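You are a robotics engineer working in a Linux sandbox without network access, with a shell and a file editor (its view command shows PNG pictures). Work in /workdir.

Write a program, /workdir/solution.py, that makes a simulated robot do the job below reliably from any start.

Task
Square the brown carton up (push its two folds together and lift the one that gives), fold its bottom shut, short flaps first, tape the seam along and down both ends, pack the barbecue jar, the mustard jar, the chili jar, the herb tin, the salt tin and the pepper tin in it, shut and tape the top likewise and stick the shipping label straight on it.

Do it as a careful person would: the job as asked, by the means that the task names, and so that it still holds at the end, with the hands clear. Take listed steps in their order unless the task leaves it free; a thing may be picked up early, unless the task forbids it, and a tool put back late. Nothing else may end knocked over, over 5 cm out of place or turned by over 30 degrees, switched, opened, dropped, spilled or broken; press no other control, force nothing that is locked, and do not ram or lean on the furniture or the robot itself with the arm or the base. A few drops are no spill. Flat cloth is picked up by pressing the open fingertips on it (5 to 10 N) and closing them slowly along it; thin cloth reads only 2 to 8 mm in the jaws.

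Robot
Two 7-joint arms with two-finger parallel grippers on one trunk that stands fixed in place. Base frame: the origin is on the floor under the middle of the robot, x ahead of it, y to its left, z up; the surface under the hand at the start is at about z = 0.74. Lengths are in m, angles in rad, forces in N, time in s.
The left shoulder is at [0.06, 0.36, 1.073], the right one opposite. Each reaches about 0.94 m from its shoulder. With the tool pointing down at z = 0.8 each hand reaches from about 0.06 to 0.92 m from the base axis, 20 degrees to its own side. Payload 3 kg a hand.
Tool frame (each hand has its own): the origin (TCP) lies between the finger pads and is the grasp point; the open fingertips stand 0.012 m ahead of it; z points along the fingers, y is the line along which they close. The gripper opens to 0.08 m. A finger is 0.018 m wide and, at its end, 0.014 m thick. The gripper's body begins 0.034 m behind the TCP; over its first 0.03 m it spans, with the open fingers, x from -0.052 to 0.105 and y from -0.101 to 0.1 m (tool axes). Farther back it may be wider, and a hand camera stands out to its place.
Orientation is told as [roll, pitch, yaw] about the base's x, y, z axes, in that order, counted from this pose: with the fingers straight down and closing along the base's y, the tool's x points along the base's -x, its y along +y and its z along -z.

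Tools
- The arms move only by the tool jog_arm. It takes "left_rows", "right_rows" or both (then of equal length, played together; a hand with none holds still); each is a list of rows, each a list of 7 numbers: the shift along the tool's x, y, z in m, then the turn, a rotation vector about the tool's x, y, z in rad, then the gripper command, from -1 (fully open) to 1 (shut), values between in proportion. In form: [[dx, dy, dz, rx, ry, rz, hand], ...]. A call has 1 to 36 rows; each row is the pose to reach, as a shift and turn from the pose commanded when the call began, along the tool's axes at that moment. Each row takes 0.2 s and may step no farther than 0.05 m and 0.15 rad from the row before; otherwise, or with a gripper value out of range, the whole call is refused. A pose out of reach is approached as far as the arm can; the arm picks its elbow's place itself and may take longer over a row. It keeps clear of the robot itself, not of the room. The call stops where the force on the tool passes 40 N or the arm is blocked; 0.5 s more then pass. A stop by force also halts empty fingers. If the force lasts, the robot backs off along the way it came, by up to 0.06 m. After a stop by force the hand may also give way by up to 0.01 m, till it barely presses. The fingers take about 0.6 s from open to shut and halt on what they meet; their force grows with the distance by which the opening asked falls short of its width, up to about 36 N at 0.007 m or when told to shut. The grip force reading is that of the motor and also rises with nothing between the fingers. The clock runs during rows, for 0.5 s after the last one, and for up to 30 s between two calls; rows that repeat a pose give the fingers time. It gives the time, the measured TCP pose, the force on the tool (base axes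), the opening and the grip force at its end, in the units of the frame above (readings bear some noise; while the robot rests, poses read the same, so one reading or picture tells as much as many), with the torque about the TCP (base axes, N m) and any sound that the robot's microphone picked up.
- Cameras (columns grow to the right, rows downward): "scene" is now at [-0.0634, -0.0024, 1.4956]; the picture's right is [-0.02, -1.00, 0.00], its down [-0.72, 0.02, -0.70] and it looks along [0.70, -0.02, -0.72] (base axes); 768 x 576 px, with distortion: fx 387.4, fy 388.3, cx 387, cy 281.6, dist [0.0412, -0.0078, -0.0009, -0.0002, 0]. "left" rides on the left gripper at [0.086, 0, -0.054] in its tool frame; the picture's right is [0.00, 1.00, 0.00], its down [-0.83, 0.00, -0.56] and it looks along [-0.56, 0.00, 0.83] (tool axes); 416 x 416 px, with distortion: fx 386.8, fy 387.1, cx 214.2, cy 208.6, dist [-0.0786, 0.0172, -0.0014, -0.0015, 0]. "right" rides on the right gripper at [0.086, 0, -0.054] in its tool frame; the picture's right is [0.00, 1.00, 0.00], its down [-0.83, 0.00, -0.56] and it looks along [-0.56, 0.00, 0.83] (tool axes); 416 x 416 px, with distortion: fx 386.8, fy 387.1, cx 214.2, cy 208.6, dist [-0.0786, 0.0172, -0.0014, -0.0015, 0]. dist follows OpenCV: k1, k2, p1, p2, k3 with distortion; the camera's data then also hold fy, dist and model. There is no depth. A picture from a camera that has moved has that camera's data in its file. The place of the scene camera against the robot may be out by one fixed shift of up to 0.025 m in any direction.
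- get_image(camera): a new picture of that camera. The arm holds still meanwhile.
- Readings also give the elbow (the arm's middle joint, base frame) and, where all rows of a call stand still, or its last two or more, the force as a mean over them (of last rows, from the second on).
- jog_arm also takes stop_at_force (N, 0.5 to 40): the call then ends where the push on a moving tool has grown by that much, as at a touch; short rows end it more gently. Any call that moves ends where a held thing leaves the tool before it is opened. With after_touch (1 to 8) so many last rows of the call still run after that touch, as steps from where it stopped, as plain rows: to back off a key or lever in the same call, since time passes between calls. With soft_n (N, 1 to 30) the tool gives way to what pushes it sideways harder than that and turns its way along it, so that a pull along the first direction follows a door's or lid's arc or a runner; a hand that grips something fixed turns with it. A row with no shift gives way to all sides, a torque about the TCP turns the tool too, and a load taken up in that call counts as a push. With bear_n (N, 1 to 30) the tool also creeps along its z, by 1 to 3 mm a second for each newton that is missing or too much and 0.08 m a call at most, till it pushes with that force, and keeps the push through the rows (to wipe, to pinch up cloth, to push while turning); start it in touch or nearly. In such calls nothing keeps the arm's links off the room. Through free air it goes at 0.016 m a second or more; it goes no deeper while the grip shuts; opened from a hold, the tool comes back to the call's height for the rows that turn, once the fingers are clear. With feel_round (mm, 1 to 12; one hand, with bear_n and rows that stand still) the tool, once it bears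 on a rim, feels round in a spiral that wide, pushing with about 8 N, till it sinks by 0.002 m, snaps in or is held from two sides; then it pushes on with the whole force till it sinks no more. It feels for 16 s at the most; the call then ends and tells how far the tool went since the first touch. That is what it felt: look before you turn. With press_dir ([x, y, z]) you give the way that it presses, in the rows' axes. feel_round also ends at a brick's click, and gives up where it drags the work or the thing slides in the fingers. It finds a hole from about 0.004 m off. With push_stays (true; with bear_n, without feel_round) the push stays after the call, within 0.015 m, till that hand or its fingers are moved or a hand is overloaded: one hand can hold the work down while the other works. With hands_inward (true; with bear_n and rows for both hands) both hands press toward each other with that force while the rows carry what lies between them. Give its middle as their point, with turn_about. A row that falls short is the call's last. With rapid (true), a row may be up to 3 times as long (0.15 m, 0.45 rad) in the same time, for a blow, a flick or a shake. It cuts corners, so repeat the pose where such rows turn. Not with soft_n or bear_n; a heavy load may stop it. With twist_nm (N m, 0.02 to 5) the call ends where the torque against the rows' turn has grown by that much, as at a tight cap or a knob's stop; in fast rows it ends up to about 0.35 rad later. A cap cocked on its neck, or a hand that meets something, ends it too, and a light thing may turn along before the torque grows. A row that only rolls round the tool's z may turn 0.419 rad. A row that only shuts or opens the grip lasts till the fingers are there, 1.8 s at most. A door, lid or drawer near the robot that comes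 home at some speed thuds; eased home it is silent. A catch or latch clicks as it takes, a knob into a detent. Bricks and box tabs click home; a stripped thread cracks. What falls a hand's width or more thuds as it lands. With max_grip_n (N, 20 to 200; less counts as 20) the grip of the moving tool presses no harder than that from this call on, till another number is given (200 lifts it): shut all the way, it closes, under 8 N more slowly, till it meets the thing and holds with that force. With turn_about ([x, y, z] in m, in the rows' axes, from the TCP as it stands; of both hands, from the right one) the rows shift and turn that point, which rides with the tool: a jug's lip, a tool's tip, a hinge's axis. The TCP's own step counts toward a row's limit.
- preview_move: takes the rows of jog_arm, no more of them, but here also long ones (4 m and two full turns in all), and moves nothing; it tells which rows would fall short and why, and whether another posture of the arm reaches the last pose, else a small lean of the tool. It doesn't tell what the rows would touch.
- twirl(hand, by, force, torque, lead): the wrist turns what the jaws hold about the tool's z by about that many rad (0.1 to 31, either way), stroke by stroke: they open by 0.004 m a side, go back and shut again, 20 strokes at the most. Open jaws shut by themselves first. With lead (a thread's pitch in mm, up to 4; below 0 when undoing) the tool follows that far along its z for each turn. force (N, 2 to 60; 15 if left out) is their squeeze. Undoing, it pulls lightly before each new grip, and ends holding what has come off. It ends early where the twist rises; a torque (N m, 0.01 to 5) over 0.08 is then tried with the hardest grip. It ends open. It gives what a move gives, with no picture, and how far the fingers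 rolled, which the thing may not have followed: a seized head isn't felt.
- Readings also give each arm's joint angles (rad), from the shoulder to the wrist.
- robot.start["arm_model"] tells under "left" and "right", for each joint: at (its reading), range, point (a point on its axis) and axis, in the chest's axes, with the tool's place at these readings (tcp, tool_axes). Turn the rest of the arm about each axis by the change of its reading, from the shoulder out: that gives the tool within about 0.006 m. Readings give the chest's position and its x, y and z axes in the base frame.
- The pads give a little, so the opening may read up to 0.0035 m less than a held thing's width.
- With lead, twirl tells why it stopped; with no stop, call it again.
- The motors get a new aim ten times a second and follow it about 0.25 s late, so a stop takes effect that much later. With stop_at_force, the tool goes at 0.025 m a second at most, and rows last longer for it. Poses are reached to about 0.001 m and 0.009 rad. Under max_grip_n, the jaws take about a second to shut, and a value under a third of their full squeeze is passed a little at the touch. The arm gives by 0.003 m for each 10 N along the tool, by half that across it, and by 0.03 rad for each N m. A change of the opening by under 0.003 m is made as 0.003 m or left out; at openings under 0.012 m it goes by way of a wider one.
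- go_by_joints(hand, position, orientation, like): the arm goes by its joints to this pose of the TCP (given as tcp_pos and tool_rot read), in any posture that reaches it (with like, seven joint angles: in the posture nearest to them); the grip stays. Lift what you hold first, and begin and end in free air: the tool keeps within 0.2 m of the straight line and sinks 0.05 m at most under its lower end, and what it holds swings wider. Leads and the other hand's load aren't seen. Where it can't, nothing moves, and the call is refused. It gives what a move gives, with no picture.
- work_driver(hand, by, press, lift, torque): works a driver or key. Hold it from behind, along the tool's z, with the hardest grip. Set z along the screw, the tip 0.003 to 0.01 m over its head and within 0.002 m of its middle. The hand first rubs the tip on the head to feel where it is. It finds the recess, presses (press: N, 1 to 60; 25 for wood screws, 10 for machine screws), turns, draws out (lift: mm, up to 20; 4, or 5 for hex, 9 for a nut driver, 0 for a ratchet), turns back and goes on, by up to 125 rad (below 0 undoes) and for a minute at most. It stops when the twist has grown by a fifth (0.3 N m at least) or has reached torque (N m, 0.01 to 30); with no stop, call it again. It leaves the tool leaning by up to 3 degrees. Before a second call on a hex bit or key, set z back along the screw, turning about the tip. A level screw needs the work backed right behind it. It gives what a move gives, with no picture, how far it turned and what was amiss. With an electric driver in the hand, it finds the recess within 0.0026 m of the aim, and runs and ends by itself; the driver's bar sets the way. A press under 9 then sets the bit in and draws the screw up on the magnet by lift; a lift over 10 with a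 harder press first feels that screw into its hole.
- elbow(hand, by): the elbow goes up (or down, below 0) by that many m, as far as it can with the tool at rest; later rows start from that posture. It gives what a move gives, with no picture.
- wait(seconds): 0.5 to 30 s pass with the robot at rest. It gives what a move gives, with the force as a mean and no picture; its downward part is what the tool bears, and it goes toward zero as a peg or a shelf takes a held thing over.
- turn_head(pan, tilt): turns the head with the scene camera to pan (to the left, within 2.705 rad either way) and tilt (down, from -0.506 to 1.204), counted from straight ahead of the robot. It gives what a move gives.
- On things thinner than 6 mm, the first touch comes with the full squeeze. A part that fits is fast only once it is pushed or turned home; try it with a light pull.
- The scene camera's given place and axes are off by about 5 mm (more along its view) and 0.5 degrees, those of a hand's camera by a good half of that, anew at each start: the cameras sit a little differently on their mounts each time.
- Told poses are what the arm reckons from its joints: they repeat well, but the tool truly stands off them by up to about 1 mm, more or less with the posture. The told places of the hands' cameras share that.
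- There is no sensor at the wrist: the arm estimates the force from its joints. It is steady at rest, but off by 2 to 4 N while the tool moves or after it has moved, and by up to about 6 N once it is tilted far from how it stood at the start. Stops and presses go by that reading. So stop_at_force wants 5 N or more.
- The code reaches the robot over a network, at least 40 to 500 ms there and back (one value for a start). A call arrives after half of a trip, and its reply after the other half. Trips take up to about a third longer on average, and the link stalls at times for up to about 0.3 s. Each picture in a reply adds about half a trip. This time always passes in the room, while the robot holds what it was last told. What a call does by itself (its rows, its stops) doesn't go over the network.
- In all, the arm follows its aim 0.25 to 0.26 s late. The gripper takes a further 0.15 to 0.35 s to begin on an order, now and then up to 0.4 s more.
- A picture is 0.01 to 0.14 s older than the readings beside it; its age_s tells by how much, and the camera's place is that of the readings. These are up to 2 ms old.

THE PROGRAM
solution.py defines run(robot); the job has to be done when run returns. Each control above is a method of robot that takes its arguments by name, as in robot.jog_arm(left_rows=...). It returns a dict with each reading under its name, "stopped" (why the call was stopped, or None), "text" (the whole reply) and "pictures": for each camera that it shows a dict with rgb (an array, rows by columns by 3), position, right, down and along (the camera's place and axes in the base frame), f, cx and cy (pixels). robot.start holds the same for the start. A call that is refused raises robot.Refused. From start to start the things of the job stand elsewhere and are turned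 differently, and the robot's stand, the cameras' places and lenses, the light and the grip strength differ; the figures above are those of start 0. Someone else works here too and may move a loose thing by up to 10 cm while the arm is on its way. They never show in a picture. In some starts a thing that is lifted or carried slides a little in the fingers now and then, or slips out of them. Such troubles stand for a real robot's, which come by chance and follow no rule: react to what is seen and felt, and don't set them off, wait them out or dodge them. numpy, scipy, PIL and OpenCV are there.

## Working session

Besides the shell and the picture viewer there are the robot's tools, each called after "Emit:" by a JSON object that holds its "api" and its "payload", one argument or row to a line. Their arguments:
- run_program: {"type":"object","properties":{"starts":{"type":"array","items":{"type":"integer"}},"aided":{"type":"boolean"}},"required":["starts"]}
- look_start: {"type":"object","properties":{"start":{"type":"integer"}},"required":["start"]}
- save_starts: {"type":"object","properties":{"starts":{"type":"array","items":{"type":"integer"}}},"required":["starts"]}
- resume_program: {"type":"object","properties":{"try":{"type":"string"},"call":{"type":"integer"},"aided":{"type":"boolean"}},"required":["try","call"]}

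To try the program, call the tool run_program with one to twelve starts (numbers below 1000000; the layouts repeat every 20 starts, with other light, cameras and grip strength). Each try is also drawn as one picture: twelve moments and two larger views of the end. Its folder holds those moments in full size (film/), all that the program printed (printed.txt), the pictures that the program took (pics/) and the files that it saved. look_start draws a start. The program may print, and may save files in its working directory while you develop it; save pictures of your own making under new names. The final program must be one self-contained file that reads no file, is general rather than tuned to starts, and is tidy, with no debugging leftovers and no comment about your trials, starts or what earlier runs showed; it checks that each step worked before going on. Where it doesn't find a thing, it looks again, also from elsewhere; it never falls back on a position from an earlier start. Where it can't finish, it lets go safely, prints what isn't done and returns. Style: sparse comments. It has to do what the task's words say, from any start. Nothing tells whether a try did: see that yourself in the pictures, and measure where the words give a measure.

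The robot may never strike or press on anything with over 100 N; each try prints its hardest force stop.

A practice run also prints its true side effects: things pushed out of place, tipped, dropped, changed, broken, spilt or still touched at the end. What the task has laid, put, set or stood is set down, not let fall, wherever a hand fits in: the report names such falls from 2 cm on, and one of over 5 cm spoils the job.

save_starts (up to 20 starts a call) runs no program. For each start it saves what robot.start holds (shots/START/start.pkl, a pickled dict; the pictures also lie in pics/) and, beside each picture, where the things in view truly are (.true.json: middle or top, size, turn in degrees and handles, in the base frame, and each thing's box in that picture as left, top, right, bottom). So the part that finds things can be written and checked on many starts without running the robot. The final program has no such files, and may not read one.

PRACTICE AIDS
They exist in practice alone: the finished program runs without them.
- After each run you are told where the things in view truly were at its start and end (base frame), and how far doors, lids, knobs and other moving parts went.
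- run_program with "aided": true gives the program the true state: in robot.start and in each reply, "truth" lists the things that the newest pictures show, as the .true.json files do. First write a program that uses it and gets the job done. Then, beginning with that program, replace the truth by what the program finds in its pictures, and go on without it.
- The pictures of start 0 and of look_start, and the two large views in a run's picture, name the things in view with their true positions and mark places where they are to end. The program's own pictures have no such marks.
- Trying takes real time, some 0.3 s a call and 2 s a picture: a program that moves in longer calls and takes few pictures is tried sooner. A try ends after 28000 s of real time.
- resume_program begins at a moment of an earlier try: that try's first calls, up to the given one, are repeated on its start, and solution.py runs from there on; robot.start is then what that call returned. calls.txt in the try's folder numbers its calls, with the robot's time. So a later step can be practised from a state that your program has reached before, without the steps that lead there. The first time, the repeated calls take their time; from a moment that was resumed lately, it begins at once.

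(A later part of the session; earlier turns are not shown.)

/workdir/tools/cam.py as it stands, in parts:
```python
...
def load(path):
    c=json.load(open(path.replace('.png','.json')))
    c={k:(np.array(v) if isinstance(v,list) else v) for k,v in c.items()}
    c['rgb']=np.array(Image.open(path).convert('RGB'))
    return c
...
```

```bash
cd /workdir && cat src/20_poses.py src/90_run.py src/99_dev.py build.py
```

```text
def raised(pose, by):
    return (pose[0] + Z * by, *pose[1:])


def moved(pose, by):
    return (pose[0] + by, *pose[1:])


def fingers(tips, inward, lean, w=SHUT):
    """Fingers down, the camera outward, the hand leaning outward; tips is the middle of their ends."""
    R = axes(inward * sin(lean) - Z * cos(lean), -inward)
    return tips - R[:, 2] * TIP, R, w


def on_flap(hinge, inward, deg, r, lean, inside=False):
    """Shut fingers r from the hinge of a flap that is folded deg inward."""
    along, outer = Z * cos(deg) + inward * sin(deg), Z * sin(deg) - inward * cos(deg)
    R = fingers(hinge, inward, lean)[1]
    corner = PAD * abs(R[:, 0] @ outer)
    if inside:
        tips = hinge + r * along - outer * corner
    elif deg >= -lean:
        tips = hinge + r * along + outer * (CARD + corner)
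    else:  # the flap's edge rides on the fingers' side
        tips = hinge + FLAP * along + outer * CARD + R[:, 0] * PAD + R[:, 2] * (FLAP - r)
    return fingers(tips, inward, lean)


def hinges(box, kind):
    """Hinge and inward direction of the left hand's flap and of the right hand's."""
    if kind == "long":
        return [(box.at(0, s * HALF_W, -CARD), -s * box.side) for s in (1, -1)]
    return [(box.at(s * HALF_L, 0, -0.0072), -s * box.d) for s in (1, -1)]


def flap_arc(hinge, keys, inside=False):
    return [on_flap(*hinge, *k, inside) for k in [keys[0]] + blend(keys, (6, 0.01, 6))]


def squaring(flat, deg, press=0.0, firm=1.0):
    """Both hands while the flat carton's walls stand at deg: the left one backs the fold that stays down."""
    u = -flat.side
    wall, out = u * cos(deg) + Z * sin(deg), u * sin(deg) - Z * cos(deg)
    squeeze = firm * np.interp(deg, [2, 6, 12, 25, 40, 80], [0.015, 0.015, 0.008, 0.004, 0.002, 0.0])
    fold = flat.at(0, FOLD - np.interp(deg, [2, 70], [0, 0.11]), CARD)

    lean = np.interp(deg, [42, 72], [0, 27])
    p, R, _ = fingers(fold + Z * (0.017 * sin(lean)), u, lean)
    p = p + R[:, 0] * PAD
    overlap = max((p + R @ corner - fold) @ out + CARD for corner in (vec(-PAD, 0, TIP), vec(-0.052, 0, -0.045)))
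    left = p + u * (squeeze - (overlap / sin(deg) if deg > 50 else CARD * sin(deg))), R, 0.05

    lean = np.interp(deg, [20, 95], [8.6, 49])
    off = CARD * max(sin(lean), sin(deg - lean)) + 0.007 * max(0, sin(deg - lean - 90))
    p, R, _ = fingers(fold + u * (2 * HALF_L - squeeze) + wall * (2 * HALF_W - press), -u, -lean)
    return left, (p + R[:, 0] * (PAD + off) + R[:, 2] * np.interp(deg, [2, 20], [0.0045, 0.006]), R, 0.05)


def pinching(middle, across, half, roll, tilt, w):
    """Level hands with their fingertips on opposite walls, wrists raised; across points from left to right."""
    poses = []
    for z in (across, -across):
        R = turn(across, roll) @ axes(z, Z) @ turn(Y, -tilt * cos(roll))
        poses.append((middle - z * (half + PAD * abs(sin(tilt * cos(roll)))) - R[:, 2] * TIP, R, w))
    return poses


def gun_pose(box, roller, s, z, rise, force=0.0, facing=0.0):
    """The gun with its roller at (s, z) over the seam, its handle rise degrees above the way back.

    With force it is aimed so much deeper as the arms give, into a face whose normal is facing degrees from up."""
    R = axes(box.side, Z * sin(rise) - box.d * cos(rise))
    normal = Z * cos(facing) + box.d * sin(facing)
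    give = 0.00045 + 0.0005 * abs(sin(facing)) + 0.03 * norm(np.cross(R @ roller, normal)) ** 2
    return box.at(s, 0, z) - R @ roller - normal * force * give, R, SHUT


def slot(name):
    """Jars stand in a row on the left, tins on the right; the middle ones come last."""
    k = list(ITEMS).index(name)
    return (-0.073, 0.073, 0.0)[k % 3], (0.044, -0.030)[k // 3]


def packing_lean(name):
    """Over the left row the hand leans so that its camera clears the flap."""
    return -20 if slot(name)[1] > 0 else 0


def packing(box, name, depth):
    """The hand sets an item down; at the ends it rolls inward to clear the wall, and the item rights itself."""
    s, l = slot(name)
    roll = np.sign(s) * (8 if "jar" in name else 12)
    up = Z * cos(roll) - box.d * sin(roll)
    foot = box.at(s, l, (0.0072 if s else CARD) - box.top) + Z * 0.025 * abs(sin(roll))
    return foot + up * (ITEMS[name] - depth), axes(-up, box.side) @ turn(Y, -packing_lean(name))


def label_pose(p, heading, pitch, w):
    ahead = vec(cos(heading), sin(heading), 0)
    return p, axes(ahead * cos(pitch) - Z * sin(pitch), np.cross(Z, ahead)), w


def run(robot):
    job = Job(robot)
    for name, step in job.steps():
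        step()


# ---- practice overlay ----
import pickle, traceback, types, copy
DEV = types.SimpleNamespace(calls=0, truth={}, log=[], shots=[], step="", f=None)
np.set_printoptions(precision=3, suppress=True, linewidth=220)


def say(*a):
    print(*a, file=DEV.f); DEV.f.flush()


_call = Bot.call
def call(self, name, **kw):
    DEV.calls += 1
    rep = _call(self, name, **kw)
    if name == "get_image":
        for t in rep.get("truth") or []:
            DEV.truth[t["name"]] = dict(t, call=DEV.calls)
        pic = {k: v for k, v in rep["pictures"][kw["camera"]].items()}
        DEV.shots.append(dict(step=DEV.step, call=DEV.calls, cam=kw["camera"], pic=pic, truth=rep.get("truth"),
                              read={k: v for k, v in self.last.items() if k.startswith(("left_", "right_"))}))
        return rep
    fr = [f for f in traceback.extract_stack() if f.filename == __file__ or "solution" in f.filename]
    where = ">".join("%s:%d" % (f.name, f.lineno) for f in fr if f.name in Job.__dict__)[-40:]
    line = "%4d %6.1f %-40s" % (DEV.calls, self.last["clock"], where)
    for h in HANDS:
        if h + "_rows" in kw or kw.get("hand") == h or name == "wait":
            line += " | %s %s F%s w%.4f q%s" % (h[0], self.pos(h), np.round(self.force(h)).astype(int), self.width(h), np.round(self.joints(h), 1))
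    extra = [l for l in rep["text"].splitlines() if not l.startswith(("left_", "right_", "clock", "chest", "head", "stops so far")) and "joints allow" not in l]
    say(line.replace("  ", " "), *(" >> " + e[:170] for e in extra))
    return rep
Bot.call = call


def tr(name):
    return DEV.truth.get(name)


def true_flaps():
    return " ".join("%s=%g" % ("".join(w[0] for w in n.split()[2:]), t["now"]) for n, t in sorted(DEV.truth.items()) if "now" in t and DEV.calls - t["call"] < 2)


class TrueEyes:
    def __init__(self, bot):
        self.bot = bot

    def shoot(self, what, guess, *cams):
        for c in cams:
            self.bot.call("get_image", camera=c)
            DEV.shots[-1].update(what=what, guess=guess)

    def true_flat(self):
        t = tr("brown carton inside"); h = t["yaw"] + 90
        return Place(*Place(*t["top"][:2], h).at(0.045, -0.085)[:2], h)

    def true_gun(self):
        t = tr("red tape gun")
        return Place(*Place(*t["handles"][0][:2], t["yaw"]).at(0.04)[:2], t["yaw"])

    def true_label(self):
        t = tr("shipping label")
        return Place(*t["centre"][:2], t["yaw"] + 90)

    def survey(self):
        self.shoot("survey", None, "scene")
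        flat = self.true_flat()
        if not tr("red tape gun"):
            l = self.true_label()
            self.bot.travel(right=(vec(l.x - 0.12, l.y + 0.19, 1.05), down()))
            self.shoot("gun", None, "right")
        self.edge = getattr(self, "edge", flat.x - 0.21); self.left = getattr(self, "left", flat.y + 0.62)
        return types.SimpleNamespace(items={n: np.array(tr(n)["centre"][:2]) for n in ITEMS}, flat=flat, gun=self.true_gun(), label=self.true_label(), near_edge=self.edge)

    def bare(self, p):
        return (p[:, 0] > self.edge + 0.07) & (p[:, 1] < self.left - 0.04) & (p[:, 0] < self.edge + 0.6)

    def flat(self, guess):
        self.shoot("flat", guess.key(), *HANDS)
        f = self.true_flat(); say("   flat", np.array(guess.key()), np.array(f.key()), true_flaps())
        return f

    def tube(self, guess):
        self.shoot("tube", guess.key(), *HANDS)
        t = tr("brown carton inside"); f = Place(*Place(*t["top"][:2], t["yaw"] + 90).at(0.045)[:2], t["yaw"] + 90)
        say("   tube", np.array(guess.key()), np.array(f.key()), true_flaps())
        return f

    def box(self, guess, flaps, cams=HANDS):
        self.shoot("box", (guess.key(), guess.top, flaps), *cams)
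        t = tr("brown carton inside"); h = (t["yaw"] - guess.heading + 90) % 180 - 90 + guess.heading
        f = Place(*t["top"][:2], h, guess.top)
        say("   box", np.array(guess.key()), np.array(f.key()), "z", t["top"][2], "tilt", (tr("brown carton") or {}).get("tilt"), true_flaps())
        if max(flaps[:2]) == 48:
            k = "bottom" if guess.top > 0.15 else "top"
            flaps = (*(tr("brown carton %s %s flap" % (n, k))["now"] for n in ("front", "back")), 90, 90)
        return f, flaps

    def item(self, name, near, base=0.0):
        self.shoot("item", (name, tuple(near), base), "left")
        t = tr(name); say("   item", name, np.array(near), t["centre"], t["tilt"], "old" if t["call"] != DEV.calls else "")
        return np.array(t["centre"][:2])

    def gun(self, guess):
        self.shoot("gun", guess.key(), "right")
        g = self.true_gun(); say("   gun", np.array(guess.key()), np.array(g.key()))
        return g

    def roller(self):
        self.shoot("roller", None, "right")
        t = tr("red tape gun"); say("   ", true_flaps())
        say("   held gun", self.bot.rot("right").T @ (np.array(t["centre"]) - self.bot.pos("right")))
        return ROLLER

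    def label(self, guess, z):
        self.shoot("label", (guess.key(), z), "right")
        return self.true_label()


if TRUE_EYES:
    Eyes = TrueEyes


def freeze(job):
    def plain(o):
        return {k: (("Place", v.x, v.y, v.heading, v.top) if isinstance(v, Place) else v) for k, v in vars(o).items() if k not in ("bot", "eyes", "robot", "arm", "last")}
    return pickle.dumps(dict(job=plain(job), eyes=plain(job.eyes), bot=plain(job.bot), arm={h: vars(a) for h, a in job.bot.arm.items()}, truth=DEV.truth, calls=DEV.calls))


def thaw(job, blob):
    d = pickle.loads(blob)
    for o, n in ((job, "job"), (job.eyes, "eyes"), (job.bot, "bot")):
        for k, v in d[n].items():
            setattr(o, k, Place(*v[1:]) if isinstance(v, tuple) and len(v) == 5 and v[0] == "Place" else v)
    for h in HANDS:
        vars(job.bot.arm[h]).update(d["arm"][h])
    DEV.truth, DEV.calls = d["truth"], d["calls"]


def run(robot):
    DEV.f = open("log.txt", "w")
    if RESUME:
        robot.start.setdefault("arm_model", pickle.loads(RESUME)["model"])
        for k in ("chest position", "chest axes"):
            robot.start.setdefault(k, pickle.loads(RESUME)[k])
    job = Job(robot)
    states, first = {}, 0
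    keep = {"model": robot.start["arm_model"], **{k: robot.start[k] for k in ("chest position", "chest axes")}}
    if RESUME:
        d = pickle.loads(RESUME); first = d["index"]; thaw(job, d["state"])
    try:
        for i, (name, step) in enumerate(job.steps()):
            if i < first:
                continue
            states[i] = dict(index=i, state=freeze(job), calls=DEV.calls, **keep)
            if i > LAST:
                break
            DEV.step = name; say("=== %d %s (after call %d)" % (i, name, DEV.calls))
            step()
        print("END", DEV.step)
    except Exception as e:
        say(traceback.format_exc()); print("FAILED in", DEV.step, repr(e)[:200])
        try:
            for c in ("scene", "left", "right"):
                job.bot.call("get_image", camera=c)
            say("   ", true_flaps())
        except Exception:
            pass
    pickle.dump(states, open("states.pkl", "wb"))
    for s in DEV.shots:
        s["pic"]["rgb"] = cv2.imencode(".png", np.asarray(s["pic"]["rgb"], np.uint8))[1].tobytes()
    pickle.dump(DEV.shots, open("shots.pkl", "wb"))
#!/usr/bin/env python3
"""build.py [final] [-t] [-r RUN:STEP] [-l LAST] [-x extra.py]"""
import argparse,glob,pickle,py_compile
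ap=argparse.ArgumentParser(); ap.add_argument('final',nargs='?'); ap.add_argument('-t',action='store_true'); ap.add_argument('-r'); ap.add_argument('-l',type=int,default=99); ap.add_argument('-x')
a=ap.parse_args()
src=''.join(open(f).read() for f in sorted(glob.glob('/workdir/src/[0-9]*.py')) if 'dev' not in f)
if not a.final:
    blob=None
    if a.r:
        r,i=a.r.split(':'); d=sorted(glob.glob('/workdir/runs/%s*'%r))[0]
        st=pickle.load(open(d+'/states.pkl','rb'))[int(i)]; blob=pickle.dumps(st); print('resume',d.split('/')[-1],'call',st['calls'])
    src+='\n\nTRUE_EYES=%r\nLAST=%d\nRESUME=%r\n'%(a.t,a.l,blob)+open('/workdir/src/99_dev.py').read()
    if a.x: src+=open(a.x).read()
open('/workdir/solution.py','w').write(src); py_compile.compile('/workdir/solution.py',doraise=True)
```

```bash
cd /workdir && cat src/40_job.py
```

```text
class Job:
    GRASP_DEPTH = 0.005
    HOVER = TABLE + 0.22

    def __init__(self, robot):
        self.bot = Bot(robot)
        self.eyes = Eyes(self.bot)
        self.items, self.packed = {}, []
        self.shoulder = self.bot.arm["left"].point[1, :2]
        self.flat = self.site = self.box = self.gun = self.label = self.flaps = None

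    def steps(self):
        return [("find the things", self.find_things),
                ("clear the work place", self.clear_site),
                ("square the carton up", self.square),
                ("stand the carton on its head", self.stand_up),
                ("fold the bottom shut", self.shut_bottom),
                ("tape the bottom", self.tape),
                ("turn the carton upright", self.flip),
                ("open the top flaps", self.open_top),
                *(("pack the " + name, lambda name=name: self.persist(self.pack, name)) for name in ITEMS),
                ("fold the top shut", self.shut_top),
                ("tape the top", self.tape),
                ("stick the label on", self.stick_label)]

    # Finding things

    def park(self):
        self.bot.rise(1.06)
        self.bot.travel((vec(0.3, 0.5, 1.13), down(), OPEN / 2), (vec(0.3, -0.5, 1.13), down(), OPEN / 2))

    def survey(self):
        self.park()
        return self.eyes.survey()

    def find_things(self):
        seen = self.survey()
        self.items, self.flat, self.gun, self.label = seen.items, seen.flat, seen.gun, seen.label
        self.find_flat()
        x = float(np.clip(seen.near_edge + 0.22, 0.46, 0.57))
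        y = float(np.clip(self.flat.y, np.interp(x, [0.46, 0.51, 0.53, 0.57], [-0.02, -0.06, -0.06, -0.03]), 0.03))
        self.site = Place(x, y, 28 - (x - 0.52) * 140 - (y + 0.03) * 70)

    def find_flat(self):
        flat = self.flat
        self.bot.rise(1.0)
        self.bot.travel(*((vec(flat.x - 0.15, flat.y + s * 0.14, 1.07), down(), OPEN / 2) for s in (1, -1)))
        self.flat = self.eyes.flat(flat)

    def over(self, box, lateral=0.165, up=0.216):
        return [(box.at(0, s * lateral, up), axes(-Z, s * box.side), SHUT) for s in (1, -1)]

    def beside(self, box):
        return box.at(0, -0.27, 0.2), turn(box.d, 12) @ axes(-Z, -box.side), OPEN

    def find_box(self, flaps):
        self.bot.rise(self.box.at(z=FLAP + 0.035)[2])
        self.bot.travel(*(pose[:2] + (OPEN,) for pose in self.over(self.box)))
        self.box, self.flaps = self.eyes.box(self.box, flaps)

    # Jars and tins

    def drag_path(self):
        """The flat carton goes clear of the gun first, then straight and level with the work place."""
        y = max(self.flat.y, self.gun.at(0.089, 0.03)[1] + 0.054 + FOLD + 0.07)
        keys = [self.flat.key(), (self.flat.x, y, self.flat.heading), (self.site.x, y, 0)]
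        return [self.flat] + [Place(*k) for k in blend(keys, (0.012, 0.012, 3))]

    def in_the_way(self, p, spare=0.0):
        """Whether an item at p (or at each of them) would be hit by the carton or by a hand that works on it."""
        s, l = self.site.local(p)
        hit = (np.hypot(s, l) < 0.275 + spare) | ((abs(s) < 0.07 + spare) & (abs(l) < 0.34 + spare))
        if self.box is None:
            path = self.drag_path()
            for flat in path:
                s, l = flat.local(p)
                hit |= np.hypot(np.maximum(abs(s) - 0.134, 0), np.maximum(abs(l) - FOLD, 0)) < 0.042 + spare
            hit |= (abs(s) < 0.14 + spare) & (abs(l) < FOLD + 0.10 + spare)
            hit |= (abs(s) < 0.06 + spare) & (abs(l) < FOLD + 0.175 + spare)
        return hit

    def others(self, name):
        return np.array([p for n, p in self.items.items() if n != name and n not in self.packed]).reshape(-1, 2)

    def free_spot(self, name):
        spots = np.mgrid[0.2:0.9:0.01, 0.0:0.75:0.01].reshape(2, -1).T
        reach = np.linalg.norm(spots - self.shoulder, axis=1)
        spots = spots[(reach > 0.35) & (reach < 0.74) & ~self.in_the_way(spots, 0.012)]
        spots = spots[self.eyes.bare(spots)]
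        room = np.linalg.norm(spots[:, None] - self.others(name), axis=2).min(axis=1, initial=1.0)
        if not (room > 0.08).any():
            raise Trouble("no room to set the %s aside" % name)
        cost = np.linalg.norm(spots - self.items[name], axis=1) + 5 * np.maximum(0.1 - room, 0) + (room <= 0.08)
        return spots[np.argmin(cost)]

    def grasp_point(self, name, p):
        return np.r_[p, TABLE + ITEMS[name] - self.GRASP_DEPTH]

    def grasp(self, name, p, leans, like=-50):
        """The yaw and lean at which the arm reaches an item at p with room for the hand, and how much room is lacking."""
        rest = [(q, TABLE + ITEMS[n]) for n, q in self.items.items() if n != name and n not in self.packed]
        bearing = math.degrees(math.atan2(*(p - self.shoulder)[::-1]))

        def lack(yaw, lean):
            R = down(yaw) @ turn(Y, -lean)
            points = self.grasp_point(name, p) + HAND_POINTS @ R.T
            gaps = [np.hypot(np.maximum(np.linalg.norm(points[:, :2] - q, axis=1) - 0.026, 0),
                             np.maximum(points[:, 2] - top, 0)).min() for q, top in rest]
            if self.box is not None:
                s, l = self.box.local(points)
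                gaps.append(np.maximum(abs(s) - 0.2, abs(l) - 0.165).min())
            reach = norm(p - 0.21 * R[:2, 2] - self.shoulder)
            return max(0.008 - min(gaps, default=1), 0) + max(0.325 - reach, reach - 0.78, 0)

        options = [(lack(yaw, lean), yaw, lean) for yaw in bearing + np.arange(-170, 81, 10) for lean in leans]
        return min(options, key=lambda o: 2e4 * o[0] + abs(o[1] - like) + 5 * abs(o[2]))

    def pick(self, name, leans):
        bot = self.bot
        _, yaw, lean = self.grasp(name, self.items[name], leans)
        R, p = down(yaw) @ turn(Y, -lean), self.grasp_point(name, self.items[name])
        bot.rise(self.HOVER, ["left"])
        bot.travel((np.r_[p[:2], self.HOVER], R, 0.076))
        self.items[name] = self.eyes.item(name, self.items[name])
        p = self.grasp_point(name, self.items[name])
        bot.go(p + Z * 0.03)
        bot.go(p, stop_at_force=10)
        bot.grip(SHUT)
        if not 0.04 < bot.width("left") < 0.06:
            raise Trouble("missed the " + name)
        return yaw, lean

    def set_down(self, p, R):
        """Lowers what the left hand holds till it stands, and lets go."""
        bot = self.bot
        bot.go((p + Z * 0.018, R), step=0.03)
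        bot.go(p - Z * 0.003, stop_at_force=6, may_stop=True)
        bot.grip(bot.width("left") + 0.009)
        bot.go([bot.p["left"] + Z * 0.02 - R[:, 1] * R[2, 1] * 0.02, np.r_[p[:2] - R[:2, 2] * 0.03, self.HOVER]])

    def set_aside(self, name):
        spot = self.free_spot(name)
        yaw, lean = self.pick(name, range(-25, 26, 5))
        start = self.bot.p["left"]
        R = down(self.grasp(name, spot, [lean], yaw)[1]) @ turn(Y, -lean)
        way = start[:2] + np.linspace(0, 1, 30)[:, None] * (spot - start[:2])
        crowded = np.linalg.norm(way[:, None] - self.others(name), axis=2).min(initial=1.0) < 0.1
        lift = Z * (0.09 if crowded else 0.025)
        end = np.r_[spot, start[2]]
        self.bot.go([start + lift] * 2 + [(end + lift, R)] * 2, step=0.03)
        self.set_down(end, R)
        self.items[name] = spot

    def awkward(self, name):
        return self.grasp(name, self.items[name], [packing_lean(name)])[0] > 0.004

    def clear_site(self):
        self.park_right()
        for name in sorted(self.items, key=lambda n: -self.items[n][1]):
            if self.in_the_way(self.items[name]) or self.awkward(name):
                self.persist(self.set_aside, name)

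    def persist(self, action, name):
        for tries_left in range(3, -1, -1):
            try:
                return action(name)
            except Trouble as trouble:
                print("%s: %s" % (name, trouble))
                if not tries_left or 0.04 < self.bot.width("left") < 0.055:
                    raise
                self.bot.rise(self.HOVER, ["left"])

    def pack(self, name):
        bot = self.bot
        if self.awkward(name):
            self.set_aside(name)
        self.pick(name, [packing_lean(name)])
        high = TABLE + 0.17 + ITEMS[name]
        bot.rise(high, ["left"])
        self.box, _ = self.eyes.box(self.box, self.flaps, ["right"])
        p, R = packing(self.box, name, self.GRASP_DEPTH)
        bot.travel((np.r_[p[:2], high], R))
        self.set_down(p, R)
        self.eyes.item(name, self.box.at(*slot(name))[:2], 0.006)
        self.packed.append(name)

    # The carton

    def drag(self):
        bot, path = self.bot, self.drag_path()
        if path[0].gap(path[-1]) < 0.01 and abs(path[0].heading) < 4:
            return
        left, right = ([(flat.at(0, s * 0.11, z + 0.009), axes(-Z, s * flat.side), 0.03) for flat in path]
                       for s, z in ((1, 0.0107), (-1, 0.0137)))
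        bot.rise(self.HOVER)
        bot.travel(raised(left[0], 0.16), raised(right[0], 0.16))
        bot.go(raised(left[0], 0.012), raised(right[0], 0.012))
        bot.go([left[0]] * 2 + left, [right[0]] * 2 + right, step=0.006)
        self.flat = path[-1]
        self.find_flat()

    def square(self):
        bot = self.bot
        self.drag()
        flat = self.flat

        def sweep(degrees, press):
            bot.play({"right": [squaring(flat, deg, press)[1] for deg in degrees]})

        left, right = squaring(flat, 2, firm=0.7)
        outside = moved(left, flat.side * 0.022), moved(right, -flat.side * 0.022)
        bot.travel(*(raised(pose, 0.16) for pose in outside))
        bot.go(*(raised(pose, 0.02) for pose in outside))
        bot.go(*outside, step=0.01)
        bot.go(left, right, step=0.003)
        squeeze = (bot.force("left") - bot.force("right")) @ flat.side / 2
        if squeeze < 12:
            raise Trouble("the hands didn't meet the carton's folds")
        firm = min(0.7 + (32 - squeeze) / 40, 1.2)
        rising = [squaring(flat, deg, firm=firm) for deg in np.r_[2, 2, 2, 3.5:14:1.5, 16:107:3]]
        bot.play(dict(zip(HANDS, zip(*rising))))
        bot.go(right=squaring(flat, 107, 0.005)[1], step=0.002)
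        p = bot.p["left"]
        bot.go([p + flat.side * 0.03 + Z * 0.02, p + flat.side * 0.07 + Z * 0.1,
                (p + flat.side * 0.22 + Z * 0.24, down(-45))])
        sweep(np.r_[110:134:3], 0.005)
        bot.wait(28)  # the creases need time to take the bend
        sweep(np.r_[131:99:-3], 0.001)
        sweep(np.r_[98:87:-3], -0.004)
        p = bot.p["right"]
        bot.go(right=[p - flat.side * 0.05 + Z * 0.03, p - flat.side * 0.08 + Z * 0.1], step=0.015)
        self.box = Place(*flat.at(0, FOLD - 0.11 - HALF_L)[:2], flat.heading)

    def carry(self, keys, tilt, w, step=0.02):
        """Both hands' pinch through keys of (x, y, z, heading, half the gap, roll)."""
        rows = [pinching(k[:3], -Place(0, 0, k[3]).side, k[4], k[5], tilt, w)
                for k in blend(keys, (step, step, step, 3, 0.004, 6))]
        self.bot.play(dict(zip(HANDS, zip(*rows))))

    def turn_over(self, start, end, headings, half, rolls, height, w):
        """Pinches the carton at start, rolls it at that height and sets it down with the pinch at end."""
        bot, tilt = self.bot, 12
        wide, tight = half + 0.022, half - 0.007

        def key(p, k, gap, z=None):
            return (*p[:2], p[2] if z is None else z, headings[k], gap, rolls[k])

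        beside = pinching(start, -Place(0, 0, headings[0]).side, wide, rolls[0], tilt, w)
        bot.travel(*(raised(pose, 0.2) for pose in beside))
        bot.go(*beside)
        self.carry([key(start, 0, wide), key(start, 0, tight)], tilt, w)
        self.carry([key(start, 0, tight), key(start, 0, tight, start[2] + 0.02), key(start, 0, tight, TABLE + height),
                    key(end, 1, tight, TABLE + height), key(end, 1, tight, end[2] + 0.012)], tilt, w, 0.012)
        self.carry([key(end, 1, tight, end[2] + 0.012), key(end, 1, tight, end[2] - 0.002)], tilt, w, 0.003)
        self.carry([key(end, 1, tight, end[2] - 0.002), key(end, 1, wide)], tilt, w)
        bot.shift(Z * 0.2, Z * 0.2)

    def stand_up(self):
        bot, site = self.bot, self.site
        bot.rise(1.02)
        bot.travel(*(pose[:2] + (OPEN,) for pose in self.over(self.box, 0.2, 0.36)))
        tube = self.eyes.tube(self.box)
        height = 0.135
        ahead = height - HALF_W - CARD
        self.turn_over(tube.at(z=height), vec(site.x + ahead, site.y, TABLE + FLAP + CARD / 2 + WALL / 2),
                       (tube.heading, 0), HALF_L + CARD, (55, -35), 0.21, 0.05)
        self.box = Place(site.x, site.y, 90, UPTURNED)
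        bot.travel(*self.hold_short_flaps(self.box, OPEN, 0.15))
        self.box, _ = self.eyes.box(self.box, (0, 0, 0, 0))
        path = [Place(*k, UPTURNED) for k in blend([self.box.key(), site.key()], (0.015, 0.015, 5))]
        bot.go(*self.hold_short_flaps(self.box, 0.04, 0.05))
        bot.go(*self.hold_short_flaps(self.box, 0.04), step=0.02)
        bot.grip(SHUT, SHUT)
        bot.play(dict(zip(HANDS, zip(*(self.hold_short_flaps(box, SHUT) for box in path)))))
        bot.grip(0.03, 0.03)
        self.box = path[-1]

    def hold_short_flaps(self, box, w, up=0.0):
        return [(box.at(s * (HALF_L + CARD / 2), 0, 0.061 + up), axes(-Z, s * box.side), w) for s in (1, -1)]

    def flip(self):
        self.find_box((90, 90, 90, 90))
        box, site, height = self.box, self.site, 0.104
        self.turn_over(box.at(z=height - box.top), site.at(z=UPTURNED - height), (box.heading, site.heading),
                       HALF_W + CARD, (180, 0), 0.2, 0.07)
        self.box = Place(*site.key(), UPRIGHT)

    # Flaps

    def flare(self, kind):
        bot = self.bot
        keys = [(12, 0.068, 12), (-60, 0.068, 0), (-108, 0.06, 0)]
        arcs = [flap_arc(hinge, keys, inside=True) for hinge in hinges(self.box, kind)]
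        bot.rise(self.box.at(z=FLAP + 0.035)[2])
        bot.travel(*(raised(arc[0], 0.05) for arc in arcs))
        bot.go(*(arc[:1] + arc + arc[-1:] * 8 for arc in arcs), step=0.02)
        bot.go(*(raised(arc[-1], 0.12)[0] + n * 0.025 for arc, (_, n) in zip(arcs, hinges(self.box, kind))))

    def fold_short(self, deep):
        bot, pair = self.bot, hinges(self.box, "short")
        arcs = [flap_arc(hinge, [(min(rest, 0) - 3, 0.066, 0), (10, 0.066, 5), (55, 0.062, 10), (deep, 0.052, 15)])
                for hinge, rest in zip(pair, self.flaps[2:])]
        n = min(map(len, arcs))
        arcs = [[arc[k] for k in np.linspace(0, len(arc) - 1, n).round().astype(int)] for arc in arcs]
        outside = [moved(arc[0], -inward * 0.014) for arc, (_, inward) in zip(arcs, pair)]
        bot.travel(*(raised(pose, 0.05) for pose in outside))
        bot.go(*outside, step=0.02)
        bot.go(*arcs, step=0.02)
        bot.wait(20)
        bot.go(*(flap_arc(hinge, [(deep, 0.052, 15), (45, 0.062, 10)]) for hinge in pair))

    def fold_long(self):
        """The left hand keeps the short flaps down until the right long flap lies on them."""
        bot, box = self.bot, self.box
        pair = hinges(box, "long")
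        end = (90, 0.056, 42)
        arcs = [flap_arc(hinge, [(rest - 3, 0.064, 20), (0, 0.064, 30), (40, 0.056, 42), end])
                for hinge, rest in zip(pair, self.flaps[:2])]
        outside = [moved(arc[0], -inward * 0.025) for arc, (_, inward) in zip(arcs, pair)]
        holder = fingers(box.at(0, 0.045, -0.009), -box.side, 10, OPEN)
        bot.travel(raised(holder, 0.1), raised(outside[1], 0.07))
        bot.go(raised(holder, 0.06), outside[1], step=0.025)
        bot.go(holder, step=0.01)
        bot.go(right=arcs[1], step=0.015)
        bot.go([moved(holder, Z * 0.075 + box.side * 0.015), raised(outside[0], 0.08), outside[0]])
        bot.go(arcs[0], step=0.015)
        bot.wait(25)
        bot.go(*(flap_arc(hinge, [end, (20, 0.058, 42)]) for hinge in pair))

    def shut(self, deep):
        self.fold_short(deep)
        self.find_box((*self.flaps[:2], 60, 60))
        self.fold_long()
        self.find_box((48, 48, 90, 90))

    def shut_bottom(self):
        self.flare("long")
        self.flaps = (-58, -58, 0, 0)
        self.shut(112)

    def open_top(self):
        self.find_box((0, 0, 0, 0))
        self.flare("long")
        self.flare("short")
        self.find_box((-58, -58, -58, -58))
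        self.bot.travel(right=self.beside(self.box))

    def shut_top(self):
        self.find_box(self.flaps)
        self.shut(103)

    # Tape

    def take_gun(self):
        bot = self.bot
        bot.travel(right=(self.gun.at(0.03, 0, 0.24), down(self.gun.heading), 0.06))
        self.gun = self.eyes.gun(self.gun)
        bot.go(right=(self.gun.at(z=GUN_MID + 0.04), down(self.gun.heading)))
        bot.go(right=self.gun.at(z=GUN_MID), stop_at_force=10)
        bot.grip(right=SHUT)
        if not 0.016 < bot.width("right") < 0.028:
            raise Trouble("missed the tape gun")
        bot.go(right=self.gun.at(z=self.box.top + 0.13), step=0.03)

    def return_gun(self):
        bot = self.bot
        bot.travel(right=(self.gun.at(z=self.box.top + 0.1), down(self.gun.heading)))
        bot.go(right=self.gun.at(z=GUN_MID + 0.018))
        bot.go(right=self.gun.at(z=GUN_MID - 0.002), stop_at_force=8, may_stop=True)
        bot.grip(right=0.06)
        bot.shift(right=Z * 0.25)

    def press_seam(self):
        """Two fingers bring both long flaps down, closing with their arc so that they don't shove the box."""
        bot, box = self.bot, self.box
        rest = min(self.flaps[:2])
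        r = float(np.clip((HALF_W + CARD * cos(rest) - 0.038) / sin(rest), 0.055, 0.072))
        arc = [(box.at(-0.07, 0, TIP + r * cos(deg) + CARD * (sin(deg) - 1)), axes(-Z, -box.d),
                2 * (HALF_W - r * sin(deg) + CARD * cos(deg))) for deg in np.linspace(rest, 93, 16)]
        bot.travel(raised(arc[0], 0.06))
        bot.go(raised(arc[0], 0.012), step=0.02)
        bot.go(arc[0], step=0.005)
        bot.play({"left": [(p, R, w) for (p, R, _), (_, _, w) in zip(arc, arc[1:] + arc[-1:])]})
        bot.bear("left", 16, stays=True)

    def hold_box(self):
        """Beside the seam, out of the gun's way."""
        bot, box = self.bot, self.box
        pose = fingers(box.at(0, 0.06, 0.005), -box.side, 35, 0.075)
        bot.go([bot.p["left"] + Z * 0.03, moved(pose, Z * 0.06 + box.side * 0.05), raised(pose, 0.008)])
        bot.go(raised(pose, -0.003), step=0.004)
        bot.bear("left", 20, stays=True)

    def tape(self):
        bot = self.bot
        end, r = HALF_L + CARD, ROLLER_R
        bot.travel(right=self.beside(self.box))
        self.press_seam()
        self.box, _ = self.eyes.box(self.box, (90, 90, 90, 90), ["right"])
        box = self.box
        self.take_gun()
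        roller = self.eyes.roller()

        def roll(*keys):
            bot.play({"right": [gun_pose(box, roller, *k) for k in blend(keys, (0.008, 0.006, 3, 2, 23))]})

        def round_edge(s, facing, rise, force):
            return s + r * sin(facing), r * cos(facing), rise, force, facing

        start = (end + r, -0.056, 90, 6, 90)
        over = (end - 0.03, r, 80, 8, 0)
        before_edge = (0.02 - end, r, 42, 8, 0)
        foot = (-end - r, -0.056, 24, 7, -90)
        bot.travel(right=gun_pose(box, roller, end + r + 0.012, 0.03, 85))
        bot.go(right=gun_pose(box, roller, end + r + 0.012, -0.056, 88), step=0.02)
        bot.go(right=gun_pose(box, roller, *start), step=0.005)
        bot.heard("rip")
        roll(start, round_edge(end, 90, 90, 6))
        laid = [bot.heard("rip")]
        roll(round_edge(end, 90, 90, 6), round_edge(end, 45, 87, 7), round_edge(end, 0, 84, 8), over)
        self.hold_box()
        roll(over, before_edge)
        laid.append(bot.heard("rip"))
        roll(before_edge, round_edge(-end, 0, 38, 8), round_edge(-end, -45, 31, 7), round_edge(-end, -90, 26, 7))
        bot.heard("rip")
        roll(round_edge(-end, -90, 26, 7), foot)
        laid.append(bot.heard("rip"))
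        pose, cut = foot, False
        for rise in (46, 52, 57, 62):
            tilted = (*foot[:2], rise, 5, -90)
            roll(pose, tilted)
            pose, cut = tilted, bot.heard("snap")
            if cut:
                break
        print("tape", laid, cut, rise)
        p = bot.p["right"]
        bot.go(right=[p - box.d * 0.025, p - box.d * 0.025 - box.side * 0.05 + Z * 0.11], step=0.025)
        bot.shift(left=Z * 0.1 + box.side * 0.05)
        self.return_gun()

    # Label

    def stick_label(self):
        bot = self.bot
        self.find_box((90, 90, 90, 90))
        box = self.box
        bot.travel(right=(self.label.at(-0.06, 0, FEEDER + 0.17), down(self.label.heading), 0.06))
        label = self.eyes.label(self.label, FEEDER)
        edge = label_pose(label.at(0.007 - LABEL_L / 2, 0, FEEDER + 0.011), label.heading, 42, 0.04)
        bot.travel(right=moved(edge, Z * 0.08 - label.d * 0.04))
        bot.go(right=[moved(edge, -label.d * 0.04)] * 2 + [edge], step=0.015)
        bot.go(right=[(None, None, w) for w in (0.03, 0.02, 0.01, SHUT, SHUT)])
        bot.go(right=[edge[0] + Z * z - label.d * back for z, back in ((0.02, 0.005), (0.06, 0.01), (0.2, 0.02))], step=0.01)

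        lane = -0.043
        far = box.at(LABEL_L / 2 - 0.01, lane)

        def laying(up, pitch, r=0.112):
            return label_pose(far + r * (Z * sin(up) - box.d * cos(up)) - Z * 0.001, box.heading, pitch, SHUT)

        pin = fingers(far - box.d * 0.02 + Z * 0.003, -box.d, 15)
        bot.travel(moved(pin, Z * 0.1 + box.d * 0.08 + box.side * 0.05))
        bot.repose("right", *raised(laying(66, 56), 0.08)[:2], -0.3)
        bot.go(right=raised(laying(66, 56), 0.02))
        bot.go(right=[laying(66, 56), laying(45, 56), laying(25, 56, 0.109)], step=0.008)
        bot.go(raised(pin, 0.015))
        bot.go(pin, step=0.005)
        bot.bear("left", 10, stays=True)
        bot.grip(right=0.012)
        bot.shift(right=-box.d * 0.025, step=0.003)
        bot.shift(right=Z * 0.1 - box.d * 0.03 - box.side * 0.1)
        self.park_right()
        dabs = []
        for s in np.arange(0.011, LABEL_L, 0.0185):
            pose = fingers(far - box.d * s, -box.d, 0, 0.025)
            dabs += [raised(pose, 0.012), raised(pose, -0.003), raised(pose, -0.003), raised(pose, 0.012)]
        bot.go([raised(pin, 0.015)] + dabs, step=0.008)
        self.find_box((90, 90, 90, 90))

    def park_right(self):
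        self.bot.travel(right=(vec(0.35, -0.45, 1.1), down()))
```

```bash
cd /workdir; cat tools/log.sh tools/ed.py; ls runs | tail -15; nproc
```

```text
#!/bin/bash
# log.sh RUN [from-call] [to-call] [width]
f=$(ls -d /workdir/runs/$1*/ | head -1)log.txt
awk -v a=${2:-0} -v b=${3:-9999} '{ if ($1 ~ /^[0-9]+$/) c=$1; if (c>=a && c<=b) print }' $f | grep -v '^ *File\|^ *~\|\^\^\|^Traceback' | sed 's/  */ /g; s/\[ /[/g; s/ \]/]/g; s/\([ \[-]\)0\./\1./g; s/[^ ]*>\([a-z_]*:[0-9]*\) /\1 /; s/the force on the tool changed by as much as was asked.*/TOUCH/' | cut -c1-${4:-230}
def sub(f,a,b):
    f='/workdir/src/'+{'B':'10_bot.py','P':'20_poses.py','J':'40_job.py','C':'00_base.py','E':'30_eyes.py','D':'99_dev.py','R':'90_run.py'}.get(f,f)
    s=open(f).read(); assert s.count(a)==1,(f,a,s.count(a)); open(f,'w').write(s.replace(a,b))
def span(f,a,b,new):
    f='/workdir/src/'+{'B':'10_bot.py','P':'20_poses.py','J':'40_job.py','C':'00_base.py','E':'30_eyes.py','D':'99_dev.py','R':'90_run.py'}.get(f,f)
    s=open(f).read(); assert s.count(a)==1,(f,a,s.count(a)); i=s.index(a); j=s.index(b,i+len(a)) if b else len(s); open(f,'w').write(s[:i]+new+s[j:])
040_start11
040_start4
041_start11
041_start4
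042_start0
042_start11
042_start4
043_start0
043_start11
044_start0
045_start11
046_start0
046_start11
047_start0
047_start11
2
```

```bash
cd /workdir && tail -25 runs/047_start11/log.txt | cut -c1-260; tail -14 runs/047_start0/log.txt | cut -c1-260
```

```text
   box [ 0.455 -0.021 37.   ] [ 0.455 -0.022 37.   ] z 0.921 tilt 90 bbf=90.3 bw=90.9 fbf=90.3 lbf=90 rbf=90 rtf=0 rw=89.1
 155 387.4 tape:806>take_gun:761          | r [ 0.618 -0.365 1.13 ] F[0 0 1] w0.0800 q[-0.  0.1 -0.  1.8 0.2 1.4 -2.3]
 156 391.4 tape:806>take_gun:761          | r [ 0.528 -0.45  0.979] F[-1 1 2] w0.0600 q[-0.1 -0.1 -0.1 2.4 -0.  0.8 -0.2]
 157 392.5 tape:806>take_gun:761          | r [ 0.528 -0.449 0.98 ] F[-1 1 2] w0.0600 q[-0.1 -0.1 -0.1 2.4 -0.  0.8 -0.2]
   gun [ 0.498 -0.45   0.   ] [ 0.498 -0.45   0.   ]
 159 395.0 tape:806>take_gun:763          | r [ 0.498 -0.45  0.809] F[0 0 2] w0.0600 q[-0.2 0.3 -0.  2.6 0.  0.3 -0.2]
 160 397.5 tape:806>take_gun:764          | r [ 0.498 -0.45  0.78 ] F[0 0 1] w0.0600 q[-0.2 0.4 -0.  2.5 0.  0.2 -0.2]  >> stopped in row 1 (right hand): the force on the tool changed by as much as was asked; the commanded pose now lies on the row's line, as f
Traceback (most recent call last):
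  File "solution.py", line 1056, in run
    step()
    ~~~~^^
  File "solution.py", line 806, in tape
    self.take_gun()
    ~~~~~~~~~~~~~^^
  File "solution.py", line 764, in take_gun
    bot.go(right=self.gun.at(z=GUN_MID), stop_at_force=10)
    ~~~~~~^^^^^^^^^^^^^^^^^^^^^^^^^^^^^^^^^^^^^^^^^^^^^^^^
  File "solution.py", line 240, in go
    return self.play({h: self.line(h, way, step, angle) for h, way in ways.items()}, **kw)
           ~~~~~~~~~^^^^^^^^^^^^^^^^^^^^^^^^^^^^^^^^^^^^^^^^^^^^^^^^^^^^^^^^^^^^^^^^^^^^^^
  File "solution.py", line 221, in play
    raise Trouble("a move fell short (%s)" % (reply["stopped"] or "out of reach"))
<run_path>.Trouble: a move fell short (stopped in row 1 (right hand): the force on the tool changed by as much as was asked; the commanded pose now lies on the row's line, as far along as the tool got)

    bbf=90.3 fbf=90.3 rbf=90 rtf=0 rw=89.1
  File "solution.py", line 556, in set_aside
    self.set_down(end, R)
    ~~~~~~~~~~~~~^^^^^^^^
  File "solution.py", line 541, in set_down
    bot.go((p + Z * 0.018, R), step=0.03)
    ~~~~~~^^^^^^^^^^^^^^^^^^^^^^^^^^^^^^^
  File "solution.py", line 240, in go
    return self.play({h: self.line(h, way, step, angle) for h, way in ways.items()}, **kw)
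           ~~~~~~~~~^^^^^^^^^^^^^^^^^^^^^^^^^^^^^^^^^^^^^^^^^^^^^^^^^^^^^^^^^^^^^^^^^^^^^^
  File "solution.py", line 221, in play
    raise Trouble("a move fell short (%s)" % (reply["stopped"] or "out of reach"))
<run_path>.Trouble: a move fell short (stopped in row 3 (left hand): the force on the tool passed its limit at 40 N (the readings are from after the stop); the commanded pose is now the measured one)

    btf=0 bw=178 ftf=0 lbf=0 ltf=0 lw=2 rw=2
```

```bash
cd /workdir && python3 - <<'E'
import json,glob
for s in range(20):
    f=glob.glob('shots/%d/pics/*scene.true.json'%s)[0]
    d=json.load(open(f)); T={t['name']:t for t in (d if isinstance(d,list) else d.get('things',d))}
    if s==0: print([ (n, list(t.keys())) for n,t in T.items()][:30]); print([t for n,t in T.items() if 'leaf' in n or 'poster' in n])
    L=[t for n,t in T.items() if 'leaf' in n]
    fl=T.get('brown carton inside')
    print(s, [(t.get('centre') or t.get('top'), t.get('yaw')) for t in L], fl and fl['top'][:2], 'items x,y max', [max(T[n]['centre'][k] for n in T if n.endswith(('jar','tin'))) for k in (0,1)])
E
```

```text
[('brown carton', ['name', 'centre', 'size', 'yaw', 'tilt', 'foot_top_z', 'box']), ('barbecue jar', ['name', 'centre', 'size', 'yaw', 'tilt', 'foot_top_z', 'box']), ('brown carton inside', ['name', 'top', 'size', 'yaw']), ('mustard jar', ['name', 'centre', 'size', 'yaw', 'tilt', 'foot_top_z', 'box']), ('chili jar', ['name', 'centre', 'size', 'yaw', 'tilt', 'foot_top_z', 'box']), ('herb tin', ['name', 'centre', 'size', 'yaw', 'tilt', 'foot_top_z', 'box']), ('salt tin', ['name', 'centre', 'size', 'yaw', 'tilt', 'foot_top_z', 'box']), ('pepper tin', ['name', 'centre', 'size', 'yaw', 'tilt', 'foot_top_z', 'box']), ('shipping label', ['name', 'centre', 'size', 'yaw', 'tilt',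 'foot_top_z', 'box']), ('brown carton back bottom flap', ['name', 'centre', 'handles', 'moves', 'axis', 'pivot', 'now', 'shut_open', 'box']), ('brown carton left wall', ['name', 'centre', 'moves', 'axis', 'pivot', 'now', 'shut_open', 'box']), ('brown carton back wall', ['name', 'centre', 'moves', 'axis', 'pivot', 'now', 'shut_open', 'box']), ('brown carton left top flap', ['name', 'centre', 'handles', 'moves', 'axis', 'pivot', 'now', 'shut_open', 'box']), ('brown carton left bottom flap', ['name', 'centre', 'handles', 'moves', 'axis', 'pivot', 'now', 'shut_open', 'box']), ('red tape gun', ['name', 'centre', 'size', 'yaw', 'tilt', 'foot_top_z', 'handles', 'box']), ('brown carton back top flap', ['name', 'centre', 'handles', 'moves', 'axis', 'pivot', 'now', 'shut_open', 'box'])]
[]
0 [] [0.473, 0.062] items x,y max [0.732, 0.464]
1 [] [0.525, 0.034] items x,y max [0.772, 0.407]
2 [] [0.49, 0.135] items x,y max [0.725, 0.512]
3 [] [0.54, 0.135] items x,y max [0.678, 0.492]
4 [] [0.54, 0.035] items x,y max [0.772, 0.405]
5 [] [0.44, -0.015] items x,y max [0.673, 0.36]
6 [] [0.633, 0.006] items x,y max [0.825, 0.394]
7 [] [0.59, 0.035] items x,y max [0.824, 0.408]
8 [([0.863, -0.087, 0.873], -85.0)] [0.412, -0.031] items x,y max [0.671, 0.34]
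9 [([0.826, -0.122, 0.873], -84.0)] [0.416, -0.066] items x,y max [0.612, 0.3]
10 [] [0.54, 0.085] items x,y max [0.748, 0.448]
11 [([0.781, -0.097, 0.873], -81.0)] [0.375, -0.048] items x,y max [0.569, 0.309]
12 [] [0.434, -0.035] items x,y max [0.7, 0.329]
13 [] [0.49, 0.035] items x,y max [0.711, 0.406]
14 [] [0.54, -0.015] items x,y max [0.72, 0.307]
15 [([0.836, 0.047, 0.873], -91.0)] [0.406, 0.108] items x,y max [0.655, 0.494]
16 [] [0.54, -0.015] items x,y max [0.775, 0.296]
17 [] [0.429, 0.08] items x,y max [0.712, 0.377]
18 [] [0.44, 0.135] items x,y max [0.656, 0.506]
19 [([0.924, 0.057, 0.873], -82.0)] [0.432, 0.038] items x,y max [0.74, 0.504]
```

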